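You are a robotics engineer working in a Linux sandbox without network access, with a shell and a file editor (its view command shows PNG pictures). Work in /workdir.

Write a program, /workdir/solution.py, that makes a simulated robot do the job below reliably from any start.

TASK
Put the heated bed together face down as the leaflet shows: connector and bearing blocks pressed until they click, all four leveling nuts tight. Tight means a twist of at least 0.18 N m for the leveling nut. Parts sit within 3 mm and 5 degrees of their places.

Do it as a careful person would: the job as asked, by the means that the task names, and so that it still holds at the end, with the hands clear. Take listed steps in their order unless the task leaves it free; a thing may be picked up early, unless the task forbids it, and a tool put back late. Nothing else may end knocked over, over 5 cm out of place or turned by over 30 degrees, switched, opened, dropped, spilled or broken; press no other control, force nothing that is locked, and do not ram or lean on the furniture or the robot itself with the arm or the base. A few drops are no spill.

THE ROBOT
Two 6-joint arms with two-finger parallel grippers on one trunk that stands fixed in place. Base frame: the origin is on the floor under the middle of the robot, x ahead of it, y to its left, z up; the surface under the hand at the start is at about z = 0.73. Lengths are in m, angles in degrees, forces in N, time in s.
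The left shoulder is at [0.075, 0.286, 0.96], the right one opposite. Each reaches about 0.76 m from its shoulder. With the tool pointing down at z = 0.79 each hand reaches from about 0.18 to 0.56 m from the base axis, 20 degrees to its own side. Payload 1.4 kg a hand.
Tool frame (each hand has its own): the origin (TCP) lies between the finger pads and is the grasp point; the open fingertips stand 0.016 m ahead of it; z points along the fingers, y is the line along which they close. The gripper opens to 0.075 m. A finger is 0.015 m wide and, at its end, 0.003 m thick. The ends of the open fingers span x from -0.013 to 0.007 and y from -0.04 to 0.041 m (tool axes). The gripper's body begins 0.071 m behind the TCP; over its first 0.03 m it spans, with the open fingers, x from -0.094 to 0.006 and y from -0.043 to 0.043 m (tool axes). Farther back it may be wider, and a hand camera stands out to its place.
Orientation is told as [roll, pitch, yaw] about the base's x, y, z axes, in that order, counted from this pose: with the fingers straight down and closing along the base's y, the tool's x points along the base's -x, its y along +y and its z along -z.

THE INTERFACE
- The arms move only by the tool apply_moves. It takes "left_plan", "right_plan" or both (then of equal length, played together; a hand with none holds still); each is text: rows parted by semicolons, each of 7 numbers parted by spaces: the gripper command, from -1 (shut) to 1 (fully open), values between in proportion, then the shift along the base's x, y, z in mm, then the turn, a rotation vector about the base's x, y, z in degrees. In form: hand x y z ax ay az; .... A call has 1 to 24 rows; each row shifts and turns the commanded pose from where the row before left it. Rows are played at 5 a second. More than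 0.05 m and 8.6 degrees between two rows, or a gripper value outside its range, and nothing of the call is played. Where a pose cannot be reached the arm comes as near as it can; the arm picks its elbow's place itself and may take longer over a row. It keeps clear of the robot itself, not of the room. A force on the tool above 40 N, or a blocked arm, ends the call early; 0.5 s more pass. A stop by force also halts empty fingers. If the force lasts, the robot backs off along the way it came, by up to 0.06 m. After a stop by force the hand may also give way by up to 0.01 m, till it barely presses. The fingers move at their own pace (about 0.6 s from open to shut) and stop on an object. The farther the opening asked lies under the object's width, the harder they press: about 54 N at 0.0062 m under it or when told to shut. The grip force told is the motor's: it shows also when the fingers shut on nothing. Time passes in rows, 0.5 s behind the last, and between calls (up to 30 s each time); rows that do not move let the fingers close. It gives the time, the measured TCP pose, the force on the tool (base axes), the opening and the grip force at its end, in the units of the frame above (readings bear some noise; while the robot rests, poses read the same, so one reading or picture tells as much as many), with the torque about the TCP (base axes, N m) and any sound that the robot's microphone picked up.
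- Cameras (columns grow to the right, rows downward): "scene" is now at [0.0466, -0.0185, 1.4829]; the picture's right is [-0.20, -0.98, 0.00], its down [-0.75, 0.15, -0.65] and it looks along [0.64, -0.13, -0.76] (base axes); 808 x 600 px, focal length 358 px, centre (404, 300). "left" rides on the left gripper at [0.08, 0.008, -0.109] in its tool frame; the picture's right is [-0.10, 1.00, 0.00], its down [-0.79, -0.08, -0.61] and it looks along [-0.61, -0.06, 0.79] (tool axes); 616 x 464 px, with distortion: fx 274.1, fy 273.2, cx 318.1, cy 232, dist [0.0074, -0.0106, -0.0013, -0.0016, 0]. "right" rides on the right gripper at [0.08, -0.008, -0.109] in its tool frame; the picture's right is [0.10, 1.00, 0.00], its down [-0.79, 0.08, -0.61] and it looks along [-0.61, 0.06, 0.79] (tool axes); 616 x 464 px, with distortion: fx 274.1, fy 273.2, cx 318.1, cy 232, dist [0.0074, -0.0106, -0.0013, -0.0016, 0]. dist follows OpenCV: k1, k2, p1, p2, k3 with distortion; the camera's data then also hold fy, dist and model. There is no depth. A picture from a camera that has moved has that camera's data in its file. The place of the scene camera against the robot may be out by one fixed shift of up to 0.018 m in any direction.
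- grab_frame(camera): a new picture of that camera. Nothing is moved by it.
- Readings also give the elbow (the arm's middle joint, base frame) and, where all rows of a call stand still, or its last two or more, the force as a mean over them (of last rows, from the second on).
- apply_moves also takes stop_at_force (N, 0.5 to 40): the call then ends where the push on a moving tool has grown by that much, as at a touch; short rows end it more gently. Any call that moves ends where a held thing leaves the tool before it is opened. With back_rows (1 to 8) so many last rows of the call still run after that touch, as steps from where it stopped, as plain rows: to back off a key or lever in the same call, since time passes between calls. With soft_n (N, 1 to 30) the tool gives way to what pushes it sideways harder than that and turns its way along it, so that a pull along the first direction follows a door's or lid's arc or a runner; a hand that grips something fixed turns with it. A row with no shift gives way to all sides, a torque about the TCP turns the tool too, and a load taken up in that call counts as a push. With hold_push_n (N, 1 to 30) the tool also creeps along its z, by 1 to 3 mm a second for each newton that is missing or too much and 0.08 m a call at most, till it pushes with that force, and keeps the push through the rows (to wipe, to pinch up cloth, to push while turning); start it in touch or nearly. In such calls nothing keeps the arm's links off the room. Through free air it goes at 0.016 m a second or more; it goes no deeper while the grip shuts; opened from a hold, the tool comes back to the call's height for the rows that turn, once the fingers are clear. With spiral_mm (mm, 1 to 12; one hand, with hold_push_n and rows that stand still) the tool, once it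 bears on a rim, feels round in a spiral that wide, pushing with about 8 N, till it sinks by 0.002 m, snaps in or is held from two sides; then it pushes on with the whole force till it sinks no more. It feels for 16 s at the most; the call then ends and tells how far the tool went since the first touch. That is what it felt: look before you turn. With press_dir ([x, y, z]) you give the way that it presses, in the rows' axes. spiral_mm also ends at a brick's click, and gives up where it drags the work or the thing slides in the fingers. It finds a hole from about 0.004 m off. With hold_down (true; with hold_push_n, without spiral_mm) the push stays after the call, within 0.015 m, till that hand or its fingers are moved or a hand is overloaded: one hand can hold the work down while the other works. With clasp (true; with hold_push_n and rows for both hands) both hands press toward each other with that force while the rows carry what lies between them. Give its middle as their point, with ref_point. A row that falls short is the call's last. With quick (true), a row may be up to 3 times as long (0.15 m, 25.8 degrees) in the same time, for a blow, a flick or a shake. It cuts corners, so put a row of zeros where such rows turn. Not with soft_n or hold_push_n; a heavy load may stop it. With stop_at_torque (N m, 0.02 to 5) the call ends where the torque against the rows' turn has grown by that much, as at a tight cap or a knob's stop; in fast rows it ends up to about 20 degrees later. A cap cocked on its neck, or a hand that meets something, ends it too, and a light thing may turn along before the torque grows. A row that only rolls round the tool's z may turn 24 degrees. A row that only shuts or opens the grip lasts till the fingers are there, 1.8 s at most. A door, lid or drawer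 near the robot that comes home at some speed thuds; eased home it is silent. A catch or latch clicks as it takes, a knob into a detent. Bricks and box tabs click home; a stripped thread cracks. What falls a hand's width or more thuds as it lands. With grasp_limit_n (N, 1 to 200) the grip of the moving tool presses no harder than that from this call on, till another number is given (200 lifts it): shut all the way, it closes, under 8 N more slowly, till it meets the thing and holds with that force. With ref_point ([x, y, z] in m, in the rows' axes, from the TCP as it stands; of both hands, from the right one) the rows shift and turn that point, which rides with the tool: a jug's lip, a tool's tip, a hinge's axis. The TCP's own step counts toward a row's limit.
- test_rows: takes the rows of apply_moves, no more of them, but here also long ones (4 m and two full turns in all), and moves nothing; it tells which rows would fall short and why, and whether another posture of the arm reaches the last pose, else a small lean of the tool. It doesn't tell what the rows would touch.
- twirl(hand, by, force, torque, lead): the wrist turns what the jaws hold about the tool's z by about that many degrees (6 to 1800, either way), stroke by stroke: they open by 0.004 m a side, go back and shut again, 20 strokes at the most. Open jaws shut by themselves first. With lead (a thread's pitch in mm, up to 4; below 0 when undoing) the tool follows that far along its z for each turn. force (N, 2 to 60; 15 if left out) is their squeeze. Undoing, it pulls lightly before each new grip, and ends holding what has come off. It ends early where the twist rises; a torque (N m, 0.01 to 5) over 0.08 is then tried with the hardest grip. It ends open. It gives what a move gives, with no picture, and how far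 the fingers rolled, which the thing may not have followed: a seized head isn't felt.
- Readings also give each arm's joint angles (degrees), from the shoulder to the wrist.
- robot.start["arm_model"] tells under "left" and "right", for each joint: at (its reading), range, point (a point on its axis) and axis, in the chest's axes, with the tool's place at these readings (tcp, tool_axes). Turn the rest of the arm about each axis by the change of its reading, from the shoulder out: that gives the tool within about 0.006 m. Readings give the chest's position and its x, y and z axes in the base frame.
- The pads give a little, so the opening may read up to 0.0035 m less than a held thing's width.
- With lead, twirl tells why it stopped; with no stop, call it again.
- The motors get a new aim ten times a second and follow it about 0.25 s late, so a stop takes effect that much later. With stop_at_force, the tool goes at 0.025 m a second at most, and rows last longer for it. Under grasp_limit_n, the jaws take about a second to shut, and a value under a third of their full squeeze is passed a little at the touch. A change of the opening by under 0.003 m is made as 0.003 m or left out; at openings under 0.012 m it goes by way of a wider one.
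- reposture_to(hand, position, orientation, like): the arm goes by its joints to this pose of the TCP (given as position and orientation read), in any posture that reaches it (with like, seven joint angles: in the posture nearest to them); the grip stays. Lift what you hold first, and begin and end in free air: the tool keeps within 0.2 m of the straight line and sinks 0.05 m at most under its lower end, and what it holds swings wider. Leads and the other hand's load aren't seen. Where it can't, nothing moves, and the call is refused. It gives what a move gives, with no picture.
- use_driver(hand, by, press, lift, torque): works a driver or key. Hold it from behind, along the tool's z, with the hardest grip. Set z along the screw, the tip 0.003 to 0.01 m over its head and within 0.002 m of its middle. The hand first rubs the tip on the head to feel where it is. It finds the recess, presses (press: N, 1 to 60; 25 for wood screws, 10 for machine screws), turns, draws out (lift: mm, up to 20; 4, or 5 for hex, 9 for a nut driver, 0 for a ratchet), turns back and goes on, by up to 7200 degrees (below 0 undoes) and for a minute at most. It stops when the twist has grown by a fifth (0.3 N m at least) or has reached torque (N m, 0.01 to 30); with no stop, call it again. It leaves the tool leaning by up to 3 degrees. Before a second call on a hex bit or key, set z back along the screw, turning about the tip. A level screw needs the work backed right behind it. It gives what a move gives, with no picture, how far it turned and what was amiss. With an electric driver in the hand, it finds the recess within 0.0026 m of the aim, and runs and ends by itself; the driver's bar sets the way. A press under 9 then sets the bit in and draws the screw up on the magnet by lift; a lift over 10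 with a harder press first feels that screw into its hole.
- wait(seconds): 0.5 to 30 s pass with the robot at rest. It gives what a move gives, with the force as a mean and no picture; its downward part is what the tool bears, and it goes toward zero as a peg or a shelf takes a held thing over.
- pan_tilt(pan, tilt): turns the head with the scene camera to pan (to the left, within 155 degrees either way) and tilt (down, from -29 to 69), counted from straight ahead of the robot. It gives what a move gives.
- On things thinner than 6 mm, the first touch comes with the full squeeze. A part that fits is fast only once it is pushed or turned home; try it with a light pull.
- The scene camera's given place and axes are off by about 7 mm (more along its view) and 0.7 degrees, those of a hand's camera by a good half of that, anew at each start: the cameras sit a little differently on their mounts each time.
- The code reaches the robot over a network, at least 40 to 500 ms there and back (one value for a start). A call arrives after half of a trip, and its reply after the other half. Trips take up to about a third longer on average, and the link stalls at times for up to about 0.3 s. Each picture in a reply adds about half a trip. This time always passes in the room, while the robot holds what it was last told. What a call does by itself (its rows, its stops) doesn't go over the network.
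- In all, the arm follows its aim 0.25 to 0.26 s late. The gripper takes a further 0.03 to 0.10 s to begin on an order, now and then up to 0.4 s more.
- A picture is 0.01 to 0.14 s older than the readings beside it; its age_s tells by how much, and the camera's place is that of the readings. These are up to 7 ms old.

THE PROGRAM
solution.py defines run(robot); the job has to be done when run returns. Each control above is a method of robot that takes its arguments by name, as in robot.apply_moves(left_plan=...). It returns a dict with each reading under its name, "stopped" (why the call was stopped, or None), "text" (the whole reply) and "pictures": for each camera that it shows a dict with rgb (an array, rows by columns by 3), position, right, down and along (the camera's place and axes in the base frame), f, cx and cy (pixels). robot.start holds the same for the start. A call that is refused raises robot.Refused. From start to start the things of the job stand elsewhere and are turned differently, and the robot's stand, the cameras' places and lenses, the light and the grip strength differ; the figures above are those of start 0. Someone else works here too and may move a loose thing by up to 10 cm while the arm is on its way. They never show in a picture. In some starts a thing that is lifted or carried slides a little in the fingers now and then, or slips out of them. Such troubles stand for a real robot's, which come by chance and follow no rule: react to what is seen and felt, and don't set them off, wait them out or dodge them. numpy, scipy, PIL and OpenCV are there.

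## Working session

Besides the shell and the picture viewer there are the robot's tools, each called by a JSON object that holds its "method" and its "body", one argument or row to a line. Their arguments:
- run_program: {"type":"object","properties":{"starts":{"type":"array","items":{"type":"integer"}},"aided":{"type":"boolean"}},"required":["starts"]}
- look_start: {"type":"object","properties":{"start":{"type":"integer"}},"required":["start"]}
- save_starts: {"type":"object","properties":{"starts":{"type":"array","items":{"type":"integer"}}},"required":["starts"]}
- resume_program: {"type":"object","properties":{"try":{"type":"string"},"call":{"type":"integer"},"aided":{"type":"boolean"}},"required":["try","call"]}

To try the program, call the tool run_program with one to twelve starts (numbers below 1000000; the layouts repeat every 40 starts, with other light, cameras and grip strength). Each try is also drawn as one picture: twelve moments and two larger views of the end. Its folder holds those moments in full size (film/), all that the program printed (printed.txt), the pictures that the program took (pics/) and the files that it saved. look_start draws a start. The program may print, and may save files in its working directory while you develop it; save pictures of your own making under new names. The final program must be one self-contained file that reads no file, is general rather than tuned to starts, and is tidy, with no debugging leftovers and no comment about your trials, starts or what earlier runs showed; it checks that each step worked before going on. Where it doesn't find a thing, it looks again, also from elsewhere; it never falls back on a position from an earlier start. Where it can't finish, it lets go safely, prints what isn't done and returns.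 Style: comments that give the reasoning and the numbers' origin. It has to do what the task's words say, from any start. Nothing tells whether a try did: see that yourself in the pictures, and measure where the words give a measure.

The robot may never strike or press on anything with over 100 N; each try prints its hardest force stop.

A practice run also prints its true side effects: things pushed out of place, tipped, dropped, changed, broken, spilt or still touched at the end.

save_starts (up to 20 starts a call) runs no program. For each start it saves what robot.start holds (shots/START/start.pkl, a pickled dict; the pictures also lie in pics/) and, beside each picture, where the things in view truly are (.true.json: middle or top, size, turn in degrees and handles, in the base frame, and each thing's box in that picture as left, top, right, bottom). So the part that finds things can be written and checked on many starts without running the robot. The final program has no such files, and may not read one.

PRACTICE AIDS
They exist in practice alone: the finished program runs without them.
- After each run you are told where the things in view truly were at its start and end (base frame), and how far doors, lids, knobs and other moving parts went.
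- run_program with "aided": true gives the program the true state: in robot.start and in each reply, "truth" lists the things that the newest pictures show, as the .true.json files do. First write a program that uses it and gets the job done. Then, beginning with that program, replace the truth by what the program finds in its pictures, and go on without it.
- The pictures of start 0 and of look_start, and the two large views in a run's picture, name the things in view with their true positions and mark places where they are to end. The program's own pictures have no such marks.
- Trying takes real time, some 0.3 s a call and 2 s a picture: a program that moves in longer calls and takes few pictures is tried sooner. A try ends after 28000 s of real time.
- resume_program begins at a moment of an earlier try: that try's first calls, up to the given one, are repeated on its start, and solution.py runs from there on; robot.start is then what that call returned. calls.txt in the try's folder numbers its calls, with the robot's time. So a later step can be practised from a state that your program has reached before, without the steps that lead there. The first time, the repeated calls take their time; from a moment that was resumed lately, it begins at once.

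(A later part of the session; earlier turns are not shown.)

```bash
cd /workdir; cat src/10_geometry.py src/15_parts.py src/17_camera.py src/20_arm.py
```

```text
import collections
import contextlib
import functools
import itertools
import math
import re

import cv2
import numpy as np
from scipy.spatial import ConvexHull

MM = 1e-3
rad, deg = np.radians, np.degrees
UP = np.array([0.0, 0.0, 1.0])


class Trouble(Exception):
    """A step did not work out; the text says which and why."""


# ---------------------------------------------------------------------------
# Poses. A pose is a 4 x 4 matrix; a small motion is (shift, rotation vector).
# ---------------------------------------------------------------------------

def rot_x(a):
    c, s = math.cos(a), math.sin(a)
    return np.array([[1, 0, 0], [0, c, -s], [0, s, c]])


def rot_y(a):
    c, s = math.cos(a), math.sin(a)
    return np.array([[c, 0, s], [0, 1, 0], [-s, 0, c]])


def rot_z(a):
    c, s = math.cos(a), math.sin(a)
    return np.array([[c, -s, 0], [s, c, 0], [0, 0, 1]])


def rot(vector):
    return cv2.Rodrigues(np.array(vector, float))[0]


def rotvec(R):
    v = 0.5 * np.array([R[2, 1] - R[1, 2], R[0, 2] - R[2, 0], R[1, 0] - R[0, 1]])
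    s, c = norm(v), 0.5 * (R[0, 0] + R[1, 1] + R[2, 2] - 1)
    if s < 1e-4:
        return v if c > 0 else cv2.Rodrigues(np.array(R))[0].ravel()
    return v * (math.atan2(s, c) / s)


def norm(v):
    return math.sqrt(np.dot(v, v))


def unit(v):
    return v / (np.linalg.norm(v, axis=-1, keepdims=True) + 1e-12)


def pose(R=None, p=(0, 0, 0)):
    T = np.eye(4)
    if R is not None:
        T[:3, :3] = R
    T[:3, 3] = p
    return T


def inverse(T):
    return pose(T[:3, :3].T, -T[:3, :3].T @ T[:3, 3])


def apply(T, points):
    return np.asarray(points) @ T[:3, :3].T + T[:3, 3]


def shifted(T, shift):
    T = np.array(T)
    T[..., :3, 3] += shift
    return T


def turned(T, R, centre):
    """T after the rotation R about that point."""
    return pose(R, centre - R @ centre) @ T


def moved(T, step):
    """T after a small motion about its own origin, given in the outer axes."""
    return pose(rot(step[3:]) @ T[:3, :3], T[:3, 3] + step[:3])


def difference(T, start):
    """The motion that takes start to T (the inverse of moved)."""
    return np.concatenate([T[:3, 3] - start[:3, 3], rotvec(T[:3, :3] @ start[:3, :3].T)])


def heading(T):
    return math.atan2(T[1, 0], T[0, 0])


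def angle_between(a, b):
    return math.acos(min(1.0, max(-1.0, np.dot(a, b) / (norm(a) * norm(b)))))


def turn_onto(a, b):
    """The shortest rotation that takes direction a to direction b."""
    return rot(unit(np.cross(a, b)) * angle_between(a, b))


# ---------------------------------------------------------------------------
# Shapes: unions of convex solids, with the edges that a picture shows of them.
# ---------------------------------------------------------------------------

class Shape:
    """All sizes in mm. boxes: (x0, x1, y0, y1, z0, z1); rods: upright cylinders (x, y, r, z0, z1);
    rings and lines: drawn on a face, as (centre, r, axis) and (start, end). step: between edge points."""

    def __init__(self, boxes=(), rods=(), rings=(), lines=(), step=1.5):
        self.rods, self.step = np.array(rods, float).reshape(-1, 5) * MM, step * MM
        circle = np.array([(math.cos(a), math.sin(a)) for a in np.arange(16) * np.pi / 8])
        solids = [list(itertools.product(b[:2], b[2:4], b[4:])) for b in boxes]
        solids += [[(x + r * c, y + r * s, z) for c, s in circle for z in ends] for x, y, r, *ends in rods]
        self.solids = [np.array(s, float) * MM for s in solids]
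        self.corners = np.vstack(self.solids)
        self.centre = 0.5 * (self.corners.min(0) + self.corners.max(0))
        self.radius = np.linalg.norm(self.corners - self.centre, axis=1).max()
        planes = [np.unique(ConvexHull(s).equations.round(7), axis=0) for s in self.solids]
        most = max(map(len, planes))
        self.planes = np.array([p[np.arange(most) % len(p)] for p in planes])
        samples = [self.box_edges(np.reshape(b, (3, 2)) * MM) for b in boxes]
        circles = [((x, y, z), r, 2) for x, y, r, *ends in rods for z in ends] + list(rings)
        samples += [self.circle(np.array(c) * MM, r * MM, axis) for c, r, axis in circles]
        for a, b in np.array(lines) * MM:
            samples += [np.r_[a + unit(b - a) * t, unit(b - a)] for t in self.spread(0, norm(b - a))]
        self.points, self.tangents = np.hsplit(np.vstack(samples), 2)

    def spread(self, a, b):
        n = max(1, int((b - a) / self.step + 0.3))
        return a + (b - a) * (np.arange(n) + 0.5) / n

    def box_edges(self, box):
        """Points and tangents on a box's edges, where the whole shape really has a crease."""
        out = []
        for along in range(3):
            u, v = (along + 1) % 3, (along + 2) % 3
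            for a, b in itertools.product(box[u], box[v]):
                t = self.spread(*box[along])
                rows = np.zeros((len(t), 6))
                rows[:, along], rows[:, u], rows[:, v], rows[:, 3 + along] = t, a, b, 1
                filled = sum(self.distance(rows[:, :3] + 0.2 * MM * (i * np.eye(3)[u] + j * np.eye(3)[v])) < 0
                             for i in (-1, 1) for j in (-1, 1))
                out.append(rows[filled % 2 == 1])
        return np.vstack(out)

    def circle(self, centre, r, axis):
        n = max(14, int(2 * np.pi * r / self.step))
        a = np.arange(n)[:, None] * 2 * np.pi / n
        u, v = np.eye(3)[(axis + 1) % 3], np.eye(3)[(axis + 2) % 3]
        return np.hstack([centre + r * (np.cos(a) * u + np.sin(a) * v), np.cos(a) * v - np.sin(a) * u])

    def edges(self, eye):
        """The fixed edges and the outlines of the rods as seen from eye."""
        points, tangents = [self.points], [self.tangents]
        for x, y, r, z0, z1 in self.rods:
            towards = math.atan2(eye[1] - y, eye[0] - x)
            half = math.acos(min(1.0, r / max(1e-6, math.hypot(eye[0] - x, eye[1] - y))))
            z = self.spread(z0, z1)
            for a in (towards - half, towards + half):
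                points.append(np.c_[np.full(len(z), x + r * math.cos(a)), np.full(len(z), y + r * math.sin(a)), z])
                tangents.append(np.tile(UP, (len(z), 1)))
        return np.vstack(points), np.vstack(tangents)

    def heights(self, points):
        return self.planes[..., :3] @ np.transpose(points) + self.planes[..., 3:]

    def distance(self, points):
        """How far points lie outside the shape (a little less off its corners); below 0 inside."""
        return self.heights(points).max(1).min(0)

    def hides(self, points, eye, grow):
        """Whether the shape, grown by that much, stands between the points and the eye."""
        a, b = self.heights(points) - grow, self.heights([eye]) - grow
        cut = a / np.where(np.abs(a - b) < 1e-12, 1e-12, a - b)
        enters = np.where(a > 0, np.where(b > 0, 2.0, cut), 0.0).max(1)
        leaves = np.where((a <= 0) & (b > 0), cut, 1.0).min(1)
        return (enters < leaves).any(0)


# ---------------------------------------------------------------------------
# The things of the job, in mm, measured by fitting edges in close-up pictures.
# A part's origin is under its middle (the relief's: under its stud hole), as it
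# stands in the assembly. The plate's origin is the middle of its upper face,
# with the socket towards +y. The board's +y points away from the robot.
# ---------------------------------------------------------------------------

# Heights are counted from the plate, which the cameras measure best; the table is "at about 0.73".
TABLE_Z, BOARD_Z, PLATE_Z = 0.730, 0.742, 0.748
STUDS = [(-55, 55), (55, 55), (55, -55), (-55, -55)]
SOCKET = (5, 60)
BOARD = Shape([(-350, 350, -150, 150, -12, 0)], step=20)
BOARD_HALF = BOARD.corners[:, :2].max(0)
PLATE = Shape([(-75, 75, -75, 75, -6, 0), (-5.4, 15.4, 53.1, 66.9, 0, 7)],
              [(x, y, 2.7, 0, 31) for x, y in STUDS] + [(-32, 55, 2.5, 0, 7)], step=4)
# The leaflet leans back by 27 degrees from a foot 50 mm behind the board; here as four steps.
LEAFLET = Shape([(-260, 260, 185 + z / 2, 400, -12, z + 65) for z in (0, 65, 130, 195)], step=100)
# The two rails on which the carriage waits, in its axes.
RAILS = Shape([(x - 5, x + 5, -32, 32, -9, -0.5) for x in (-29, 29)], step=20)


class Kind:
    """A kind of part. rests: the ways it can lie, as turns from upright. period: the turn about its upright
    after which it looks the same, 0 if it is round. spot: its radius as a spot of colour on the table.
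    holds: where it can be pinched: the turn of the closing line from its y, its width there, and points in
    the middle between the pads, each with a cost for being a poorer one."""

    def __init__(self, name, count, shape, rests, period, spot, holds):
        self.name, self.count, self.shape, self.period, self.spot = name, count, shape, rad(period), spot * MM
        self.rests, self.holds = [rot(rad(r)) for r in rests], holds


def spacer_shape(height):
    return Shape(rods=[(0, 0, 7.8, 0, height)], rings=[((0, 0, z), 2.8, 2) for z in (0, height)])


UPRIGHT, OVER, ON_X, ON_Y = (0, 0, 0), (180, 0, 0), (0, 90, 0), (90, 0, 0)
RELIEF = Kind("strain relief", 1,
              Shape([(-9, 32, -8, 8, 0, 4.8), (13.6, 30.5, 8, 38, 0, 4), (13.6, 16, 8, 38, 0, 13),
                     (28.1, 30.5, 8, 38, 0, 13)],
                    rings=[((x, 0, z), 2.8, 2) for x in (0, 23) for z in (0, 4.8)], step=2),
              [UPRIGHT, (0, 100, 0), (153, 0, 0), OVER, ON_Y, (-90, 0, 0)], 360, 18,
              [(90, 16.9, {(22, 17, 8): 0, (22, 23, 8): 0.3, (22, 30, 7): 1}),
               (0, 16, {(-2, 0, 5): 0.5, (2, 0, 5): 0.5})])
CONNECTOR = Kind("connector", 1,
                 Shape([(-9, 9, -6, 6, 7, 20), (-8, 8, -4.5, 4.5, 0, 7)],
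                       rings=[((x, 0, 20), 1.8, 2) for x in (-4.2, 4.2)], step=1.3),
                 [UPRIGHT, OVER, ON_X, ON_Y], 180, 11,
                 [(0, 12, {(0, 0, 15): 0}), (90, 18, {(0, 0, 15): 0, (0, -2.5, 14): 0.4, (0, 2.5, 14): 0.4})])
SHORT_SPACER = Kind("short spacer", 1, spacer_shape(13), [UPRIGHT, ON_Y], 0, 9, [(0, 16, {(0, 0, 7.5): 0})])
TALL_SPACER = Kind("tall spacer", 3, spacer_shape(18), [UPRIGHT, ON_Y], 0, 10,
                   [(0, 16, {(0, 0, 9): 0, (0, 0, 12): 0.1})])
CARRIAGE = Kind("carriage", 1,
                Shape([(44, 66, -66, 66, 0, 4), (-66, -44, -66, 66, 0, 4), (-44, 44, -22, 22, 0, 4)],
                      [(x, y, 2, 4, 10) for x in (-22, 22) for y in (-10, 10)],
                      [((x, y, 4), 2.9, 2) for x, y in STUDS], step=4),
                [UPRIGHT], 180, 0,
                [(0, 44, {(0, 0, 3): 0}), (90, 22, {(x, y, 3): 1.5 for x in (-55, 55) for y in (-42, 42)})])
SEAM = [(13, 16, 6), (-13, 16, 6), (-13, -16, 6), (13, -16, 6)]
BLOCK = Kind("bearing block", 2,
             Shape([(-13, 13, -16, 16, 0, 25)], rings=[((0, y, 16), r, 1) for y in (-16.4, 16.4) for r in (4, 7.5)],
                   lines=list(zip(SEAM, SEAM[1:] + SEAM[:1])), step=2),
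             [UPRIGHT, OVER, ON_X, ON_Y], 180, 17, [(0, 32, {(0, 0, 14): 0}), (90, 26, {(0, 0, 14): 0})])
NUT = Kind("leveling nut", 4,
           Shape(rods=[(0, 0, 19, 3, 12.4), (0, 0, 7, 0, 3)], rings=[((0, 0, 12.6), r, 2) for r in (2.5, 4.9)], step=2),
           [UPRIGHT, OVER, ON_Y], 0, 19, [(0, 38, {(0, 0, 7.7): 0, (0, 0, 9.5): 0.4})])
KINDS = (RELIEF, CONNECTOR, SHORT_SPACER, TALL_SPACER, CARRIAGE, BLOCK, NUT)
# How high over their seats these sit before they are pressed in or screwed down.
START_HEIGHTS = {CONNECTOR: 1.5 * MM, BLOCK: 1.5 * MM, NUT: 5 * MM}


class Part:
    def __init__(self, kind, T):
        self.kind, self.pose = kind, T
        self.raised, self.tight = 0.0, False  # once mounted: how high it still sits, and whether it is done with

    @property
    def centre(self):
        return apply(self.pose, self.kind.shape.centre)


def lowest(kind, T):
    return apply(T, kind.shape.corners)[:, 2].min()


def highest(kind, T):
    return apply(T, kind.shape.corners)[:, 2].max()


def finger(opening, side):
    """The corners of one finger, in mm: 3 mm thick at its tip, 26 mm at its root on the camera's side."""
    return np.array([(x, side * (opening / MM / 2 + y), z) for x, z, thick in
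                     ((6.5, 16, 3), (-7, 16, 3), (6.5, -58, 26), (-94, -58, 9)) for y in (0, thick)])


@functools.lru_cache(None)
def gripper_points(opening_mm):
    """Points on the skin of the hand, close together near the fingertips; and for each, how far it has to keep
    from things beside it and below it. That grows by 4 in 100 from the tips, for a lean of 2 degrees, and
    beyond the fingers also makes up for the gaps between the points."""
    points = []
    for side in (1, -1):
        corners = finger(opening_mm * MM, side)
        for z in (16, 13, 10, 6, 2, -3, -9, -16, -24, -34, -46, -58):
            share = (16 - z) / 74
            near = corners[0:2] + share * (corners[4:6] - corners[0:2])
            far = corners[2:4] + share * (corners[6:8] - corners[2:4])
            points += [a + t * (b - a) for a, b in zip(near, far) for t in np.linspace(0, 1, 3 + int(6 * share))]
    on_fingers = len(points)
    points += itertools.product(np.linspace(-94, 6, 5), np.linspace(-45, 45, 4), (-62, -101))  # body
    points += itertools.product((-76, -12), (-32, 32), (-140, -200))                           # wrist
    camera = rot_y(rad(-38))  # a 30 mm cube behind the lens, which sits 8 mm to one side or the other
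    points += [camera @ p + (80, 0, -109) for p in itertools.product((-16, 16), (-25, 0, 25), (1, -32))]
    points = np.array(points, float)
    lean = 0.04 * np.maximum(np.hypot(points[:, 0], points[:, 2] - 16) - 7, 0)
    beyond = np.arange(len(points)) >= on_fingers
    return points * MM, (lean + 8 * beyond) * MM, (1.2 + lean + 2 * beyond) * MM


# ---------------------------------------------------------------------------
# Pictures.
# ---------------------------------------------------------------------------

def sample(image, pixels, smooth=cv2.INTER_LINEAR):
    """The image's values at an array of pixels of any shape."""
    flat = np.asarray(pixels, np.float32).reshape(-1, 2)
    padded = np.resize(flat, (len(flat) // 1024 + 1, 1024, 2)) if len(flat) > 1024 else flat[None]
    if not len(flat):
        return np.zeros(np.shape(pixels)[:-1] + image.shape[2:], image.dtype)
    values = cv2.remap(image, padded, None, smooth, borderMode=cv2.BORDER_REPLICATE)
    return values.reshape((-1,) + image.shape[2:])[:len(flat)].reshape(np.shape(pixels)[:-1] + image.shape[2:])


def blurred(image, sigma):
    return cv2.GaussianBlur(image, (0, 0), sigma)


def ramp(value, zero, one):
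    return np.clip((value - zero) / (one - zero), 0, 1)


class View:
    """A picture, its lens, and the camera's pose (x right, y down, z along the view)."""

    def __init__(self, picture):
        self.picture = np.asarray(picture["rgb"], np.uint8)
        self.focal = np.array([picture["f"], picture.get("fy", picture["f"])])
        self.centre = np.array([picture["cx"], picture["cy"]]) - 0.5  # pixel 0 is centred on 0.5 there
< truncated lines 337-458 >
...side]).T
    swing, R = np.arctan2(y, x), (T[..., :3, :3] @ POINTING_DOWN).T
    ahead, across = np.cos(swing) * R[:, 0] + np.sin(swing) * R[:, 1], np.cos(swing) * R[:, 1] - np.sin(swing) * R[:, 0]
    pitch, lean = np.arctan2(ahead[2], R[2, 2]), -np.arcsin(np.clip(across[2], -1, 1))
    r, z = np.hypot(x, y) - SHOULDER_OUT + WRIST_LINK * np.sin(pitch), z + WRIST_LINK * np.cos(pitch)
    c = (r * r + z * z - UPPER_ARM ** 2 - FOREARM ** 2) / (2 * UPPER_ARM * FOREARM)
    bend = np.arccos(np.where(np.abs(c) <= 1, c, np.nan))
    shoulder = np.arctan2(r, z) - np.arctan2(FOREARM * np.sin(bend), UPPER_ARM + FOREARM * c)
    elbow = bend + ELBOW_BEND
    return np.array([swing, shoulder, elbow, pitch + np.pi - shoulder - elbow, lean, np.arctan2(*across[:2])]).T


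def weight_torques(side, q):
    """The torque that the arm's own weight puts on each joint."""
    T, axes, points = chain(side, q)
    centres = [*(points[1:4] + points[2:5]) / 2, points[4], points[4] + T[:3, :3] @ (0.01, 0, 0.07)]
    torques = np.zeros(6)
    for last, (mass, centre) in enumerate(zip(LINK_MASSES, centres), 2):
        arm = centre - points[:last]
        torques[:last] += 9.81 * mass * (arm[:, 0] * axes[:last, 1] - arm[:, 1] * axes[:last, 0])
    return torques


def read_tool(side, reply):
    roll, pitch, yaw = rad(reply[side + "_orientation"])
    return pose(rot_z(yaw) @ rot_y(pitch) @ rot_x(roll) @ POINTING_DOWN, reply[side + "_position"])


def heard(reply):
    return re.findall("snap|click|pop", " ".join(re.findall("heard:.*", reply["text"])))


def read_joints(side, reply):
    """Joints and pose are both told rounded (0.1 degree, 0.1 mm); together they tell the joints finer."""
    j, sign = rad(reply[side + "_joint angles"]), 1 if side == "right" else -1
    q = np.array([sign * j[0], j[1], j[3], j[4], -sign * (j[5] - np.pi / 2), -sign * j[6]])
    weight = np.array([rad(0.04) / (0.1 * MM)] * 3 + [0.8] * 3)
    J, gap = jacobian(side, q) * weight[:, None], difference(read_tool(side, reply), chain(side, q)[0]) * weight
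    return q + np.linalg.solve(J.T @ J + np.eye(6), J.T @ gap)


# The links are not quite where the motors tell. What is unknown about that, as one vector for each arm:
OFFSET, SAG, PLAY, STAND, MOUNT = (slice(i, i + 6) for i in range(0, 30, 6))
ARM_GUESS = np.concatenate([np.zeros(6),                                # each joint's zero
                            rad([0, 0.04, 0.04, 0.28, 0.8, 0]),         # its sag for 1 N m
                            rad([0.18, 0.07, 0.02, 0.02, 0.08, 0.03]),  # half its play
                            rad([0, 0, 0, 0, -0.8, 0]),                 # how the robot stands
                            np.zeros(6)])                               # how the camera sits
ARM_DOUBT = np.concatenate([rad([0.8, 0.8, 0.8, 2.5, 2.5, 2.5]),
                            rad([1e-4, 0.02, 0.03, 0.1, 0.3, 1e-4]),
                            rad([0.08, 0.05, 0.04, 0.04, 0.06, 0.04]),
                            [5 * MM, 5 * MM, 10 * MM], rad([0.4, 0.6, 1e-3]),
                            [3 * MM, 3 * MM, 6 * MM], rad([0.4, 0.4, 0.4])])

# Dry friction, per joint: by LAG a moving joint trails its command when it comes to rest. A joint at
# rest does not follow small commands at all, but a pulse of one row moves it by
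# PULSE_GAIN * (height - PULSE_FLOOR), give or take PULSE_SCATTER. That allows steps of half a mm.
LAG = rad([0.25, 1.3, 0.9, 0.8, 0.5, 0.6])
STIFFNESS = np.array([80, 80, 80, 10, 10, 10])  # N m for each radian between command and joint
PULSE_FLOOR = rad([0.8, 2.45, 1.6, 1.1, 0.9, 1.0])
PULSE_GAIN = np.array([0.4, 0.55, 0.5, 0.36, 0.32, 0.33])
PULSE_SCATTER = rad([0.1, 0.11, 0.25, 0.09, 0.04, 0.08])


def quietest_step(J, miss):
    """The step against this miss by those joints that promise the least error: each one that is moved adds its
    scatter, and a small lean of the tool is a good price for a quiet wrist joint doing a big one's work."""
    levers, best = (J * J).sum(0), (np.inf, None)
    for used in (list(c) for n in range(1, 6) for c in itertools.combinations((0, 2, 3, 4, 5), n)):
        step = np.zeros(6)
        step[used] = np.linalg.solve(J[:, used].T @ J[:, used] + np.diag(0.02 * levers[used]), J[:, used].T @ miss)
        error = ((miss - J @ step) ** 2).sum() + (levers * (PULSE_SCATTER ** 2 + 0.04 * step ** 2))[used].sum()
        best = min(best, (error, step), key=lambda b: b[0])
    return best[1]


class Arm:
    """One arm: its readings, its command, and what is known about where it truly is."""

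    def __init__(self, robot, side, sounds):
        self.robot, self.side, self.sounds, self.errors = robot, side, sounds, ARM_GUESS.copy()
        self.reply = robot.start
        self.q, self.slack = read_joints(side, robot.start), np.zeros(6)
        self.command, self.grip = read_tool(side, robot.start), 1.0
        self.mount = inverse(self.command) @ View(robot.start["pictures"][side]).pose
        # Each for turning back and forth, as they differ; both are learnt on the way.
        self.lag, self.floor = np.array([LAG, LAG]), np.array([PULSE_FLOOR, PULSE_FLOOR])
        self.calibrated, self.adrift = False, False
        self.obstacles = []  # what is too tall to pass over, each with the inverse of its pose

    def reading(self, name):
        return self.reply[f"{self.side}_{name}"]

    @property
    def opening(self):
        return self.reading("opening")

    def state(self, q=None):
        """All that the true pose depends on besides the errors."""
        q = self.q if q is None else q
        return q, weight_torques(self.side, q), self.slack

    def stand(self, errors):
        return moved(pose(p=ARM_BASE[self.side]), errors[STAND]) @ pose(p=-ARM_BASE[self.side])

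    def tool(self, state=None, errors=None):
        """Where the tool truly is."""
        q, torques, slack = state or self.state()
        e = self.errors if errors is None else errors
        return self.stand(e) @ chain(self.side, q + e[OFFSET] + e[SAG] * torques - e[PLAY] * slack)[0]

    def camera(self, state=None, errors=None):
        e = self.errors if errors is None else errors
        return self.tool(state, e) @ self.mount @ moved(np.eye(4), e[MOUNT])

    def joints(self, T):
        """The readings at which the tool is truly at T, sag and play aside. T may be an array of poses."""
        return joints_for(self.side, inverse(self.stand(self.errors)) @ T) - self.errors[OFFSET]

    def solve(self, T, spare=0.0):
        """The readings at which the tool is truly at T, play aside; None if that is out of reach."""
        q = self.joints(T)
        if not ((q > JOINT_LOW + spare) & (q < JOINT_HIGH - spare)).all():
            return None
        return q - self.errors[SAG] * weight_torques(self.side, q)

    def reach(self, T):
        q = self.solve(T, -RESERVE)
        if q is None:
            raise Trouble(f"the {self.side} hand does not reach {T[:3, 3].round(2)}")
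        return q

    def note(self, reply, way=()):
        """Takes a reply in. way: the joints passed, which tell on which side of its play each joint ends."""
        q = read_joints(self.side, reply)
        play = np.maximum(self.errors[PLAY], rad(0.01))
        for step in np.diff([self.q, *way, q], axis=0):
            self.slack = np.clip(self.slack + step / play, -1, 1)
        self.q, self.reply = q, reply
        self.sounds += heard(reply)

    def play(self, commands, way=(), **options):
        """Plays joint commands as rows. True if all ran; else the command is set anew where the arm is."""
        rows = []
        for q in commands:
            T = chain(self.side, q)[0]
            step = difference(T, self.command)
            parts = int(max(norm(step[:3]) / 0.049, norm(step[3:]) / rad(8.5))) + 1
            rows += [np.r_[self.grip, step[:3] / MM / parts, deg(step[3:]) / parts]] * parts
            self.command = T
        for first in range(0, len(rows), 24):
            plan = ";".join(" ".join(f"{v:.5f}" for v in row) for row in rows[first:first + 24])
            reply = self.robot.apply_moves(**{self.side + "_plan": plan}, **options)
            self.note(reply, way if first + 24 >= len(rows) and not reply["stopped"] else ())
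            if reply["stopped"]:
                self.command, self.adrift = read_tool(self.side, reply), True
                return False
        return True

    def anchor(self, q):
        """Rows are steps from the robot's own command, which it shifts after a stop or a row that fell short.
        Only reposture_to sets it outright. For free air."""
        self.command = chain(self.side, q)[0]
        R = self.command[:3, :3] @ POINTING_DOWN
        angles = deg([math.atan2(R[2, 1], R[2, 2]), -math.asin(R[2, 0]), heading(R)])
        self.note(self.robot.reposture_to(hand=self.side, position=self.command[:3, 3].tolist(),
                                          orientation=angles.tolist(), like=self.reading("joint angles")))
        self.adrift = False

    def trailing(self, lead):
        """By how much the joints trail when they move forth (1) or back (-1)."""
        return lead * np.where(lead > 0, self.lag[1], self.lag[0])

    def glide(self, way, free=False, **options):
        """Runs through these joints, one a row. The commands lead by the lag, so that the arm keeps to the way.
        free: nothing is touched, so what the joints fall short by tells their lag."""
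        way = np.array([*way, way[-1]])
        lead, run, commands = np.zeros(6), np.zeros(6), []
        for step, q in zip(np.diff([self.q, *way], axis=0), way):
            lead, run = np.clip(lead + step / rad(0.25), -1, 1), np.where(run * step < 0, 0, run) + step
            commands.append(q + self.trailing(lead))
        done = self.play(commands, way[:-3], **options)
        short = (way[-1] - self.q) * np.sign(run)
        if done and free and not self.adrift and np.abs(short).max() < rad(1.5):
            learnt = (run > 0).astype(int), np.arange(6)
            self.lag[learnt] = np.clip(self.lag[learnt] + 0.3 * short * (np.abs(run) > rad(1.5)), 0, 2.5 * LAG)
        P('glide', self.side, done, free, deg(short), deg(run), file='glides')  #D
        return done

    def pulse(self, step):
        """Moves the joints by about that step (2 degrees at most) and leaves the motors without strain."""
        start, slack, up, active = self.q, self.slack, (step > 0).astype(int), step != 0
        floor = self.floor[up, np.arange(6)]
        if not self.play([start, start + np.sign(step) * floor + step / PULSE_GAIN, start]):
            return False
        self.slack = np.where(active, self.slack, slack)  # what the other joints' readings did is noise
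        # Friction differs with posture and load, so the floor is set right by what came of the pulse.
        done = (self.q - start) * np.sign(step)
        short = np.where(done < rad(0.03), np.maximum(np.abs(step), rad(0.15)), np.abs(step) - done) / PULSE_GAIN
        trust = 0.4 / (1 + np.abs(step) / rad(0.5))
        self.floor[up, np.arange(6)] = np.clip(floor + active * trust * short, 0.4 * PULSE_FLOOR, 2.4 * PULSE_FLOOR)
        return True

    def levers(self, point):
        """How each joint moves a point given in the tool's axes."""
        J = jacobian(self.side, self.q)
        J[:3] += np.cross(J[3:].T, self.tool()[:3, :3] @ point).T
        return J

    def gap(self, T, point):
        """The motion from where the tool is to T, as that of a point given in the tool's axes."""
        return difference(T @ pose(p=point), self.tool() @ pose(p=point))

    def aim(self, T, point, within, heights, pulses=8):
        """Pulses the tool to a place between these heights over T, from which the shoulder alone brings it to T.
        A single joint's way is the only one that friction cannot bend. within: the allowed miss across, in
        lean and in turn. Pulses cannot take a lean out; they are only kept from adding much to it."""
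        scale = np.array(within)[[0, 0, 0, 1, 1, 2]]
        for _ in range(pulses):
            J, gap = self.levers(point), self.gap(T, point)
            lowered = (np.eye(6) - np.outer(J[:, 1], np.eye(6)[2]) / J[2, 1]) / scale[:, None]
            miss, step = lowered @ gap, np.zeros(6)
            # Long pulses stray, also downwards, so they are made higher up.
            low, high = np.add(heights, np.clip(0.7 * (norm(miss[:2]) * scale[0] - 3 * MM), 0, 8 * MM))
            if max(norm(miss[:2]), abs(miss[5])) > 1 and -gap[2] > low - 2.5 * MM:
                miss[3:5] /= max(1.0, norm(miss[3:5]))
                step = quietest_step(lowered @ J, miss)
                step += np.maximum(self.errors[PLAY], 0) * (np.sign(step) - self.slack) * (step != 0)
            height = J[2] @ step - gap[2]
            if not low < height < high:
                step[1] = ((low + high) / 2 - height) / J[2, 1]
            P('aim', _, mmdeg(lowered @ gap * scale), 'h', -gap[2] * 1e3, 'step', (100 * deg(step)).round(), file='pulses')  #D
            if not step.any() or not self.pulse(step * min(1.0, rad(2) / np.abs(step).max())):
                return

    def lower(self, depth, point):
        """Lets the shoulder alone take the point down by that much, 4 mm a row, or press with 0.4 N for each mm
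        left. On a short way one row goes further, to break the joint loose. Gives the last command."""
        shoulder, turn = np.eye(6)[1], -depth / self.levers(point)[2, 1]
        start, n = self.q + shoulder * self.lag[1, 1], int(abs(depth) / (4 * MM)) + 1
        self.play([start + shoulder * t for t in (*np.arange(1, n) * turn / n, max(turn, LAG[1]), turn, turn)])
        return start + shoulder * turn

    def wobble(self, command, size, twist):
        """The soft wrist joints strain round in a circle about the command, twice. A part that bears on the
        flank of a round tip slides downhill more easily than uphill, so this works it onto the peg."""
        turns = np.arange(12) * np.pi / 3
        sway = np.c_[np.zeros((12, 3)), np.cos(turns), np.sin(turns), np.sin(turns / 2)]
        swaying = command + sway * (LAG + (0, 0, 0, size, 0.7 * size, twist))
        self.play([*swaying, command + np.eye(6)[5] * LAG[5], command])

    def spring(self, force, point):
        """How far each joint's command has to be ahead for its spring to bear its share of a force at the point."""
        return force @ self.levers(point)[:3] / STIFFNESS

    def strain(self, force, point):
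        """The same for a joint at rest, whose friction has to be overcome as well."""
        ahead = self.spring(force, point)
        return ahead + self.trailing(np.clip(ahead / LAG, -1, 1))

    def set_opening(self, opening, squeeze=None):
        """Works the fingers while the arm stands still; four rows, as they take 0.6 s and may begin late."""
        self.grip = float(np.clip(2 * opening / FULL_OPENING - 1, -1, 1))
        self.play([self.q] * 4, **({"grasp_limit_n": squeeze} if squeeze else {}))
```

```bash
cd /workdir; sed -n 28,110p src/17_camera.py; sed -n 1,52p src/20_arm.py; cat src/30_plate.py
```

```text
    def __init__(self, picture):
        self.picture = np.asarray(picture["rgb"], np.uint8)
        self.focal = np.array([picture["f"], picture.get("fy", picture["f"])])
        self.centre = np.array([picture["cx"], picture["cy"]]) - 0.5  # pixel 0 is centred on 0.5 there
        self.distortion = picture.get("dist", (0, 0, 0, 0, 0))
        u, _, v = np.linalg.svd(np.array([picture["right"], picture["down"], picture["along"]]).T)
        self.pose = pose(u @ v, picture["position"])
        self.free = np.zeros(self.picture.shape[:2], np.uint8)  # 1 where neither border nor finger is
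        self.free[3:-3, 3:-3] = 1
        self.hand = None  # of a hand camera: the tool's pose in its axes

    @property
    @functools.lru_cache(3)  # keeping these for every picture would take a great deal of memory
    def rgb(self):
        return self.picture.astype(np.float32)

    @property
    def eye(self):
        return self.pose[:3, 3]

    @property
    def tool(self):
        return self.pose @ self.hand

    def lens(self, local):
        """Pixels of points given in the camera's axes. Points far off to the side stay outside the picture."""
        depth = np.maximum(local[..., 2], 1e-4)
        x, y = np.clip(local[..., 0] / depth, -1.7, 1.7), np.clip(local[..., 1] / depth, -1.7, 1.7)
        k1, k2, p1, p2, k3 = self.distortion
        rr = x * x + y * y
        k = 1 + rr * (k1 + rr * (k2 + rr * k3))
        return np.stack([x * k + 2 * p1 * x * y + p2 * (rr + 2 * x * x),
                         y * k + 2 * p2 * x * y + p1 * (rr + 2 * y * y)], -1) * self.focal + self.centre

    def project(self, points):
        return self.lens((np.asarray(points) - self.eye) @ self.pose[:3, :3])

    def shows(self, pixels):
        return sample(self.free, pixels, cv2.INTER_NEAREST) > 0

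    def pixel_size(self, point):
        return norm(point - self.eye) / self.focal[0]

    def cover(self, points, margin):
        """Marks the outline of a convex solid, with a margin in pixels, as hiding what is behind it."""
        hull = cv2.convexHull(self.project(points).round().astype(np.int32))
        cv2.fillConvexPoly(self.free, hull, 0)
        cv2.polylines(self.free, [hull], True, 0, 2 * margin + 1)

    def greenness(self):
        """About 0.2 to 0.5 on the board, about 0 on all that is black, grey or white."""
        r, g, b = cv2.split(blurred(self.rgb, 0.8))
        return (g - np.maximum(r, b)) / (g + 10)

    @property
    @functools.lru_cache(3)
    def colours(self):
        """log(red / green), log(blue / green) and log(brightness), each less the board's own, which takes
        out the colour cast and the exposure. Grey comes to lie at 0.45, 0.22."""
        r, g, b = cv2.split(np.log(blurred(self.rgb, 0.7) + 5))
        channels, board = (r - g, b - g, np.maximum(np.maximum(r, g), b)), self.greenness() > 0.12
        if board.sum() < 500:
            return channels[0] + 0.45, channels[1] + 0.22, channels[2] - math.log(120)
        # The cutting mat is darker and less red than the board, hence a little above the median.
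        return [c - np.float32(np.percentile(c[board][::7], share)) for c, share in zip(channels, (60, 55, 60))]

    def tint(self, kind, shade=0.0):
        """For each pixel, 0 to 1: how far it has this kind's colour. shade: what white counts that is in the shade."""
        red, blue, light = self.colours
        if kind is RELIEF:
            return ramp(blue - 0.3 * red, 0.3, 0.6)
        if kind is SHORT_SPACER:
            return ramp(red, 0.85, 1.3) * ramp(blue + 0.15 * red, -0.2, 0.1)
        if kind is TALL_SPACER:
            return ramp(red, 0.45, 0.75) * ramp(blue + 0.15 * red, -0.08, -0.35)
        if kind is BLOCK:
            return ramp(blue - 0.15 * red, -0.1, -0.22) * ramp(red, 0.35, 0.15)
        grey = ramp(red, 0.15, 0.32) * ramp(red, 1.0, 0.75) * ramp(blue, 0.6, 0.42)
        if kind is NUT:
            return grey * ramp(light, 0.25, -0.25)
        if kind is CARRIAGE:
            return grey * ramp(light, -0.6, -0.3)
        return grey * ramp(blue, -0.05, 0.08) * np.maximum(ramp(light, 0.0, 0.4), shade * ramp(light, -1.2, -0.8))


# ---------------------------------------------------------------------------
# The arm. Sizes and ranges are those of robot.start["arm_model"]. The six joints
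# are: swing, shoulder, elbow, wrist pitch, wrist side and roll.
# ---------------------------------------------------------------------------

SIDES = ("left", "right")
ARM_BASE = {"left": np.array([0.06, 0.3, 0.96]), "right": np.array([0.06, -0.3, 0.96])}
SHOULDER_OUT, UPPER_ARM, WRIST_LINK = 0.02, 0.264, 0.074
FOREARM, ELBOW_BEND = math.hypot(0.245, 0.06), math.atan2(0.06, 0.245)
WRIST_TO_TCP = np.array([0.044, 0.0, 0.1663])
POINTING_DOWN = np.diag([-1.0, 1.0, -1.0])
# The ranges less some 5 degrees, which commands need to overcome friction; the elbow
# also keeps 18 degrees from being straight, where a pose no longer tells the joints.
JOINT_LOW, JOINT_HIGH = rad([-140, -80, 32, -82, -82, -113]), rad([140, 112, 165, 82, 82, 113])
LINK_MASSES = (1.47, 0.98, 0.47, 0.4, 0.75)  # kg, typical of such an arm; only their ratios matter
RESERVE = rad([3, 3, 12, 4, 4, 4])  # how far corrections may go beyond the ranges that are planned with
FULL_OPENING = 75 * MM


def chain(side, q):
    """The tool's pose, and each joint's axis and a point on it."""
    swing = rot_z(q[0])
    shoulder = ARM_BASE[side] + swing[:, 0] * SHOULDER_OUT
    elbow = shoulder + (swing @ rot_y(q[1]))[:, 2] * UPPER_ARM
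    pitch = elbow + (swing @ rot_y(q[1] + q[2] - ELBOW_BEND))[:, 2] * FOREARM
    pitched = swing @ rot_y(q[1] + q[2] + q[3] - np.pi)
    wrist = pitch - pitched[:, 2] * WRIST_LINK
    leaned = pitched @ rot_x(q[4])
    R = leaned @ rot_z(q[5]) @ POINTING_DOWN
    axes = np.array([UP, swing[:, 1], swing[:, 1], swing[:, 1], pitched[:, 0], leaned[:, 2]])
    return pose(R, wrist + R @ WRIST_TO_TCP), axes, np.array([ARM_BASE[side], shoulder, elbow, pitch, wrist, wrist])


def jacobian(side, q):
    T, axes, points = chain(side, q)
    return np.vstack([np.cross(axes, T[:3, 3] - points).T, axes.T])


def joints_for(side, T):
    """The joints that give a pose, or each of an array of poses, elbow up; not numbers where it is too far away."""
    x, y, z = (T[..., :3, 3] - T[..., :3, :3] @ WRIST_TO_TCP - ARM_BASE[side]).T
    swing, R = np.arctan2(y, x), (T[..., :3, :3] @ POINTING_DOWN).T
    ahead, across = np.cos(swing) * R[:, 0] + np.sin(swing) * R[:, 1], np.cos(swing) * R[:, 1] - np.sin(swing) * R[:, 0]
    pitch, lean = np.arctan2(ahead[2], R[2, 2]), -np.arcsin(np.clip(across[2], -1, 1))
    r, z = np.hypot(x, y) - SHOULDER_OUT + WRIST_LINK * np.sin(pitch), z + WRIST_LINK * np.cos(pitch)
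    c = (r * r + z * z - UPPER_ARM ** 2 - FOREARM ** 2) / (2 * UPPER_ARM * FOREARM)
    bend = np.arccos(np.where(np.abs(c) <= 1, c, np.nan))
    shoulder = np.arctan2(r, z) - np.arctan2(FOREARM * np.sin(bend), UPPER_ARM + FOREARM * c)
    elbow = bend + ELBOW_BEND
    return np.array([swing, shoulder, elbow, pitch + np.pi - shoulder - elbow, lean, np.arctan2(*across[:2])]).T


# ---------------------------------------------------------------------------
# The plate as a gauge. Its bright rim is a square of known size, so each picture
# of it tells where the camera is. A Kalman filter learns from that both where the
# plate lies and by how much each arm's readings are off.
# ---------------------------------------------------------------------------

RIM_HALF = 74 * MM  # to the middle of the bright line, which is 2 mm wide
RIM_OUT = np.repeat([rot_z(k * np.pi / 2)[:, 0] for k in range(4)], 48, axis=0)
RIM_ALONG = np.cross(UP, RIM_OUT)
RIM = RIM_OUT * RIM_HALF + RIM_ALONG * np.tile(np.linspace(-70, 70, 48), 4)[:, None] * MM
# What the arm's model leaves unexplained in a camera's pose.
POSE_NOISE = np.diag([(0.2 * MM) ** 2] * 3 + [rad(0.08) ** 2] * 3)


def plate_contrast(view, poses, sigma):
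    """For poses of the plate in the camera's axes: how far it is colourless inside and board or table outside."""
    green, value = view.greenness(), view.rgb.max(2)
    board = ramp(green, 0.05, 0.15)
    level = np.median(value[green > 0.15]) if (green > 0.15).any() else 100.0
    ground = blurred(np.maximum(board, ramp(value / level, 1.0, 1.3)).astype(np.float32), sigma)
    rim, out = RIM[2::4], RIM_OUT[2::4]
    points = np.vstack([rim - 5 * MM * out, rim + 7 * MM * out - 6 * MM * UP])
    pixels = view.lens(points @ poses[:, :3, :3].transpose(0, 2, 1) + poses[:, None, :3, 3])
    seen, level = view.shows(pixels), sample(ground, pixels)
    return ((level[:, len(rim):] - level[:, :len(rim)]) * (seen[:, len(rim):] & seen[:, :len(rim)])).mean(1)


def search_plate(view):
    """The plate's pose, but for quarter turns, from a picture of the whole table; and how clearly it shows."""
    def best(xs, ys, turns):
        poses = np.array([pose(rot_z(turn), (x, y, PLATE_Z)) for turn in turns for x in xs for y in ys])
        scores = plate_contrast(view, inverse(view.pose) @ poses, 1.5)
        return poses[scores.argmax()], scores.max()

    T, _ = best(np.arange(0.25, 0.78, 0.01), np.arange(-0.4, 0.4, 0.01), rad(np.arange(0, 90, 10)))
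    near = np.arange(-5, 6) * 2 * MM
    return best(T[0, 3] + near, T[1, 3] + near, heading(T) + rad(np.arange(-8, 9, 2)))


def socket_side(view, T):
    """A score for each quarter turn of T: the white lettering lies opposite the white socket."""
    x, y = np.meshgrid(np.arange(-28, 28.1, 1.0), np.arange(50, 66, 1.0))
    strip = np.stack([x, y, 0 * x], -1).reshape(-1, 3) * MM
    ends = np.abs(strip[:, 0]) > 18 * MM
    white, scores = view.rgb.min(2), []
    for k in range(4):
        turned = T @ pose(rot_z(k * np.pi / 2))
        socket = sample(white, view.project(apply(turned, strip + 6 * MM * UP)))
        letters = sample(white, view.project(apply(turned, -strip)))
        scores.append(socket[~ends].mean() - socket[ends].mean() + letters[ends].mean())
    return np.array(scores)


def rim_points(view, T, reach, hidden):
    """Looks for the bright line within reach (pixels) of where T puts it: model points, pixels, normals."""
    pixels = view.lens(apply(T, RIM))
    normals = unit(view.lens(apply(T, RIM + MM * RIM_ALONG)) - pixels) @ [[0, -1], [1, 0]]
    across = ((view.lens(apply(T, RIM + MM * RIM_OUT)) - pixels) * normals).sum(1)
    normals *= np.sign(across)[:, None]
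    s = np.arange(-reach - 7, reach + 7.01, 0.25)
    profiles = sample(view.rgb[..., ::2].min(2), pixels[:, None] + normals[:, None] * s[:, None], cv2.INTER_CUBIC)
    slope = np.gradient(cv2.GaussianBlur(profiles, (9, 1), 1.5), axis=1)
    half = np.round(np.clip(np.abs(across), 0.9, 5) * 4).astype(int)[:, None]
    middles, rows = np.flatnonzero(np.abs(s) <= reach), np.arange(len(RIM))[:, None]
    strength = np.minimum(slope[rows, middles - half], -1.5 * slope[rows, middles + half])
    middle, offset = middles[strength.argmax(1)][:, None], 0
    for sign in (1, -1):  # the line's middle lies halfway between its rising and its falling flank
        window = middle - sign * half + np.arange(-3, 4)
        peak = window[rows, (sign * slope[rows, window]).argmax(1)[:, None]]
        a, b, c = (sign * slope[rows, peak + np.arange(-1, 2)]).T
        offset += (s[peak[:, 0]] + 0.25 * np.clip(0.5 * (a - c) / np.minimum(a - 2 * b + c, -1e-6), -1, 1)) / 2
    visible = view.shows(pixels) & ~hidden
    found = visible & (strength.max(1) > 1)
    return RIM[found], (pixels + normals * offset[:, None])[found], normals[found], visible.sum()


def fit_pose(expected, doubt, step, groups, sigma, rounds=3):
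    """Robust Gauss-Newton for the small motion of a thing from its expected pose, with covariance doubt.
    groups: (view, camera from outer axes, model points, pixels, normals). Gives motion, covariance, residuals."""
    prior = np.linalg.inv(doubt)
    for _ in range(rounds):
        T, rows, gaps = moved(expected, step), [], []
        for view, into, points, pixels, normals in groups:
            arms = points @ T[:3, :3].T
            local = apply(into, arms + T[:3, 3])
            gaps.append(((view.lens(local) - pixels) * normals).sum(1))
            n = normals * view.focal / local[:, 2:]
            pull = np.c_[n, -(n * local[:, :2]).sum(1) / local[:, 2]] @ into[:3, :3]
            rows.append(np.hstack([pull, np.cross(arms, pull)]))
        J, gaps = np.vstack(rows), np.concatenate(gaps)
        weights = (0.7 * sigma * (1 + (gaps / sigma) ** 2)) ** -2
        covariance = np.linalg.inv(J.T @ (J * weights[:, None]) + prior)
        step = step - covariance @ (J.T @ (weights * gaps) + prior @ step)
    return step, covariance, gaps


def draw_plate(view, expected, doubt):
    """Where the plate is too uncertain to look for a thin line: draws poses, and narrows down on those that
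    fit the colours. Gives the plate's motion from its expected pose."""
    random, step, spread = np.random.default_rng(0), np.zeros(6), doubt
    for sigma in (8, 6, 4, 3, 2, 2):
        steps = step + random.normal(size=(600, 6)) @ np.linalg.cholesky(spread * 2).T
        scores = plate_contrast(view, np.array([moved(expected, s) for s in steps]), sigma)
        scores -= 0.002 * (steps @ np.linalg.inv(doubt) * steps).sum(1)
        elite = steps[np.argsort(-scores)[:25]]
        step, spread = elite.mean(0), np.cov(elite.T) + 0.02 * spread
    return step


def rim_hidden(T, covers):
    """The rim points that the camera sees at under 15 degrees (they glare) or behind one of the covers,
    which are (shape, pose on the plate). T: the plate in the camera's axes."""
    eye = inverse(T)[:3, 3]
    hidden = unit(eye - RIM)[:, 2] < math.sin(rad(15))
    for shape, place in covers:
        hidden |= shape.hides(apply(inverse(place), RIM), apply(inverse(place), eye), 1.5 * MM)
    return hidden


def fit_plate(view, expected, doubt, covers, carriage, step, widest):
    """Fits the rim, beginning at that motion from its expected pose (camera's axes). A carriage that is in place
    hides much of the rim but is as good a gauge itself; carriage is its pose on the plate, or None. Gives the
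    motion, its covariance, and the numbers of edge points that agree and that should be visible."""
    hidden = rim_hidden(moved(expected, step), covers)
    sight = carriage is not None and Sight(view, CARRIAGE, [c for c in covers if c[0] is not CARRIAGE.shape])
    for reach, sigma in ((widest, 0.4 * widest), (0.6 * widest, 0.2 * widest), (3, 0.7), (2, 0.35)):
        *found, visible = rim_points(view, moved(expected, step), reach, hidden)
        groups = [(view, np.eye(4), *found)]
        if sight:  # its edges are less sharp, so every second point will do
            view.pose = inverse(moved(expected, step))
            points, pixels, normals = (a[::2] for a in sight.edge_points(carriage, reach)[2:])
            groups.append((view, np.eye(4), apply(carriage, points), pixels, normals))
            visible += len(points)
        step, covariance, gaps = fit_pose(expected, doubt, step, groups, sigma)
    return step, covariance, (np.abs(gaps) < np.where(np.arange(len(gaps)) < len(found[0]), 0.5, 0.8)).sum(), visible


class Gauge:
    """The filter. Its state: the errors of the left arm, of the right arm, and the plate's x, y and turn."""

    def __init__(self, arms, plate):
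        self.arms, self.plate = arms, plate
        self.forget()

    def forget(self):
        self.covariance = np.diag(np.r_[ARM_DOUBT, ARM_DOUBT, 0, 0, 0] ** 2)
        self.loosen(12 * MM, rad(3))

    @staticmethod
    def push(shift, turn):
        return np.diag(np.r_[np.zeros(60), shift, shift, turn] ** 2)

    def loosen(self, shift, turn):
        """The plate may have been moved by about that much."""
        self.covariance = self.covariance + self.push(shift, turn)

    def update(self, arm, view, covers=(), carriage=None, strained=False, at_plate=False):
        """Learns from a hand camera's picture and sets the picture's pose. Gives the number of edge points that
        were used: 0 if too few are in view, None if the plate is not where it should be.
        strained: the arm bears on something and is bent, so only the picture's pose is set.
        at_plate: the work is at the plate, which may therefore have been pushed."""
        def seen_from_camera(change):
            plate = moved(self.plate, np.array([change[-3], change[-2], 0, 0, 0, change[-1]]))
            return inverse(arm.camera(view.state, arm.errors + change[:30])) @ plate

        expected = seen_from_camera(np.zeros(33))
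        view.pose = self.plate @ inverse(expected)
        in_view = (view.shows(view.lens(apply(expected, RIM))) & ~rim_hidden(expected, covers)).sum()
        if carriage is not None:
            in_view += view.shows(view.lens(apply(expected @ carriage, CARRIAGE.shape.points))).sum() // 5
        if in_view < 30 or norm(expected[:3, 3]) > 0.5:
            return 0
        first = 30 * SIDES.index(arm.side)
        C = np.zeros((6, 63))
        C[:, np.r_[first:first + 30, 60:63]] = np.transpose(
            [difference(seen_from_camera(change), expected) for change in np.eye(33) * 1e-6]) / 1e-6
        lever = np.eye(6)  # the camera's own small turns show as shifts of the plate
        lever[:3, 3:] = np.cross(expected[:3, 3] - (0, 0, 0.13), np.eye(3))
        noise = lever @ POSE_NOISE @ lever.T * (60 if strained else 1)

        # Where the picture does not fit well, two more stories are tried, each at a price in edge points: the swing
        # joint, which no weight loads, has coasted across its play; or the plate has been pushed.
        stories, best = [(0, self.covariance, np.zeros(6))], (np.inf,)
        if arm.calibrated and not strained:
            stories.append((5, self.covariance, -C[:, first] * arm.errors[PLAY][0]))
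        if at_plate:
            stories.append((7, self.covariance + self.push(5 * MM, rad(4)), np.zeros(6)))
        for price, prior, coast in stories:
            doubt = C @ prior @ C.T + noise + 2 * np.outer(coast, coast)
            blur = math.sqrt(np.trace(doubt[:3, :3])) * view.focal[0] / norm(expected[:3, 3])  # in pixels
            for drawn in (False, True)[:1 + (blur > 5)]:
                if best[0] > price + 8:
                    start = draw_plate(view, expected, doubt) if drawn else np.zeros(6)
                    step, left, agree, visible = fit_plate(view, expected, doubt, covers, carriage, start,
                                                           np.clip(4 * blur, 4, 10))
                    surprise = step @ np.linalg.solve(doubt, step)
                    P(arm.side, arm.reply['time'], 'S' * strained, carriage is not None, in_view, agree, visible, 'blur', blur, 'chi', surprise, mmdeg(step), price, 'drawn' * drawn, file='gauge')  #D
                    if agree >= max(0.5 * visible, 15) and surprise < 90:
                        cost = price + surprise / 3 + max(in_view, visible) - agree
                        best = min(best, (cost, prior, coast, doubt, step, left, agree), key=lambda b: b[0])
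        if not np.isfinite(best[0]):
            view.pose = self.plate @ inverse(expected)  # as it was before fit_plate
            return None
        _, prior, coast, doubt, step, left, agree = best
        if not strained:
            gain = prior @ C.T @ np.linalg.inv(doubt)
            change, covariance, slack = gain @ step, prior - gain @ (doubt - left) @ gain.T, view.state[2]
            self.covariance = (covariance + covariance.T) / 2
            for i, side in enumerate(SIDES):
                self.arms[side].errors += change[30 * i:30 * i + 30]
            slack[0] = np.clip(slack[0] + 2 * coast @ np.linalg.solve(doubt, step), -1, 1)
            self.plate = moved(self.plate, np.array([change[-3], change[-2], 0, 0, 0, change[-1]]))
        view.pose = self.plate @ inverse(moved(expected, step))
        return agree
```

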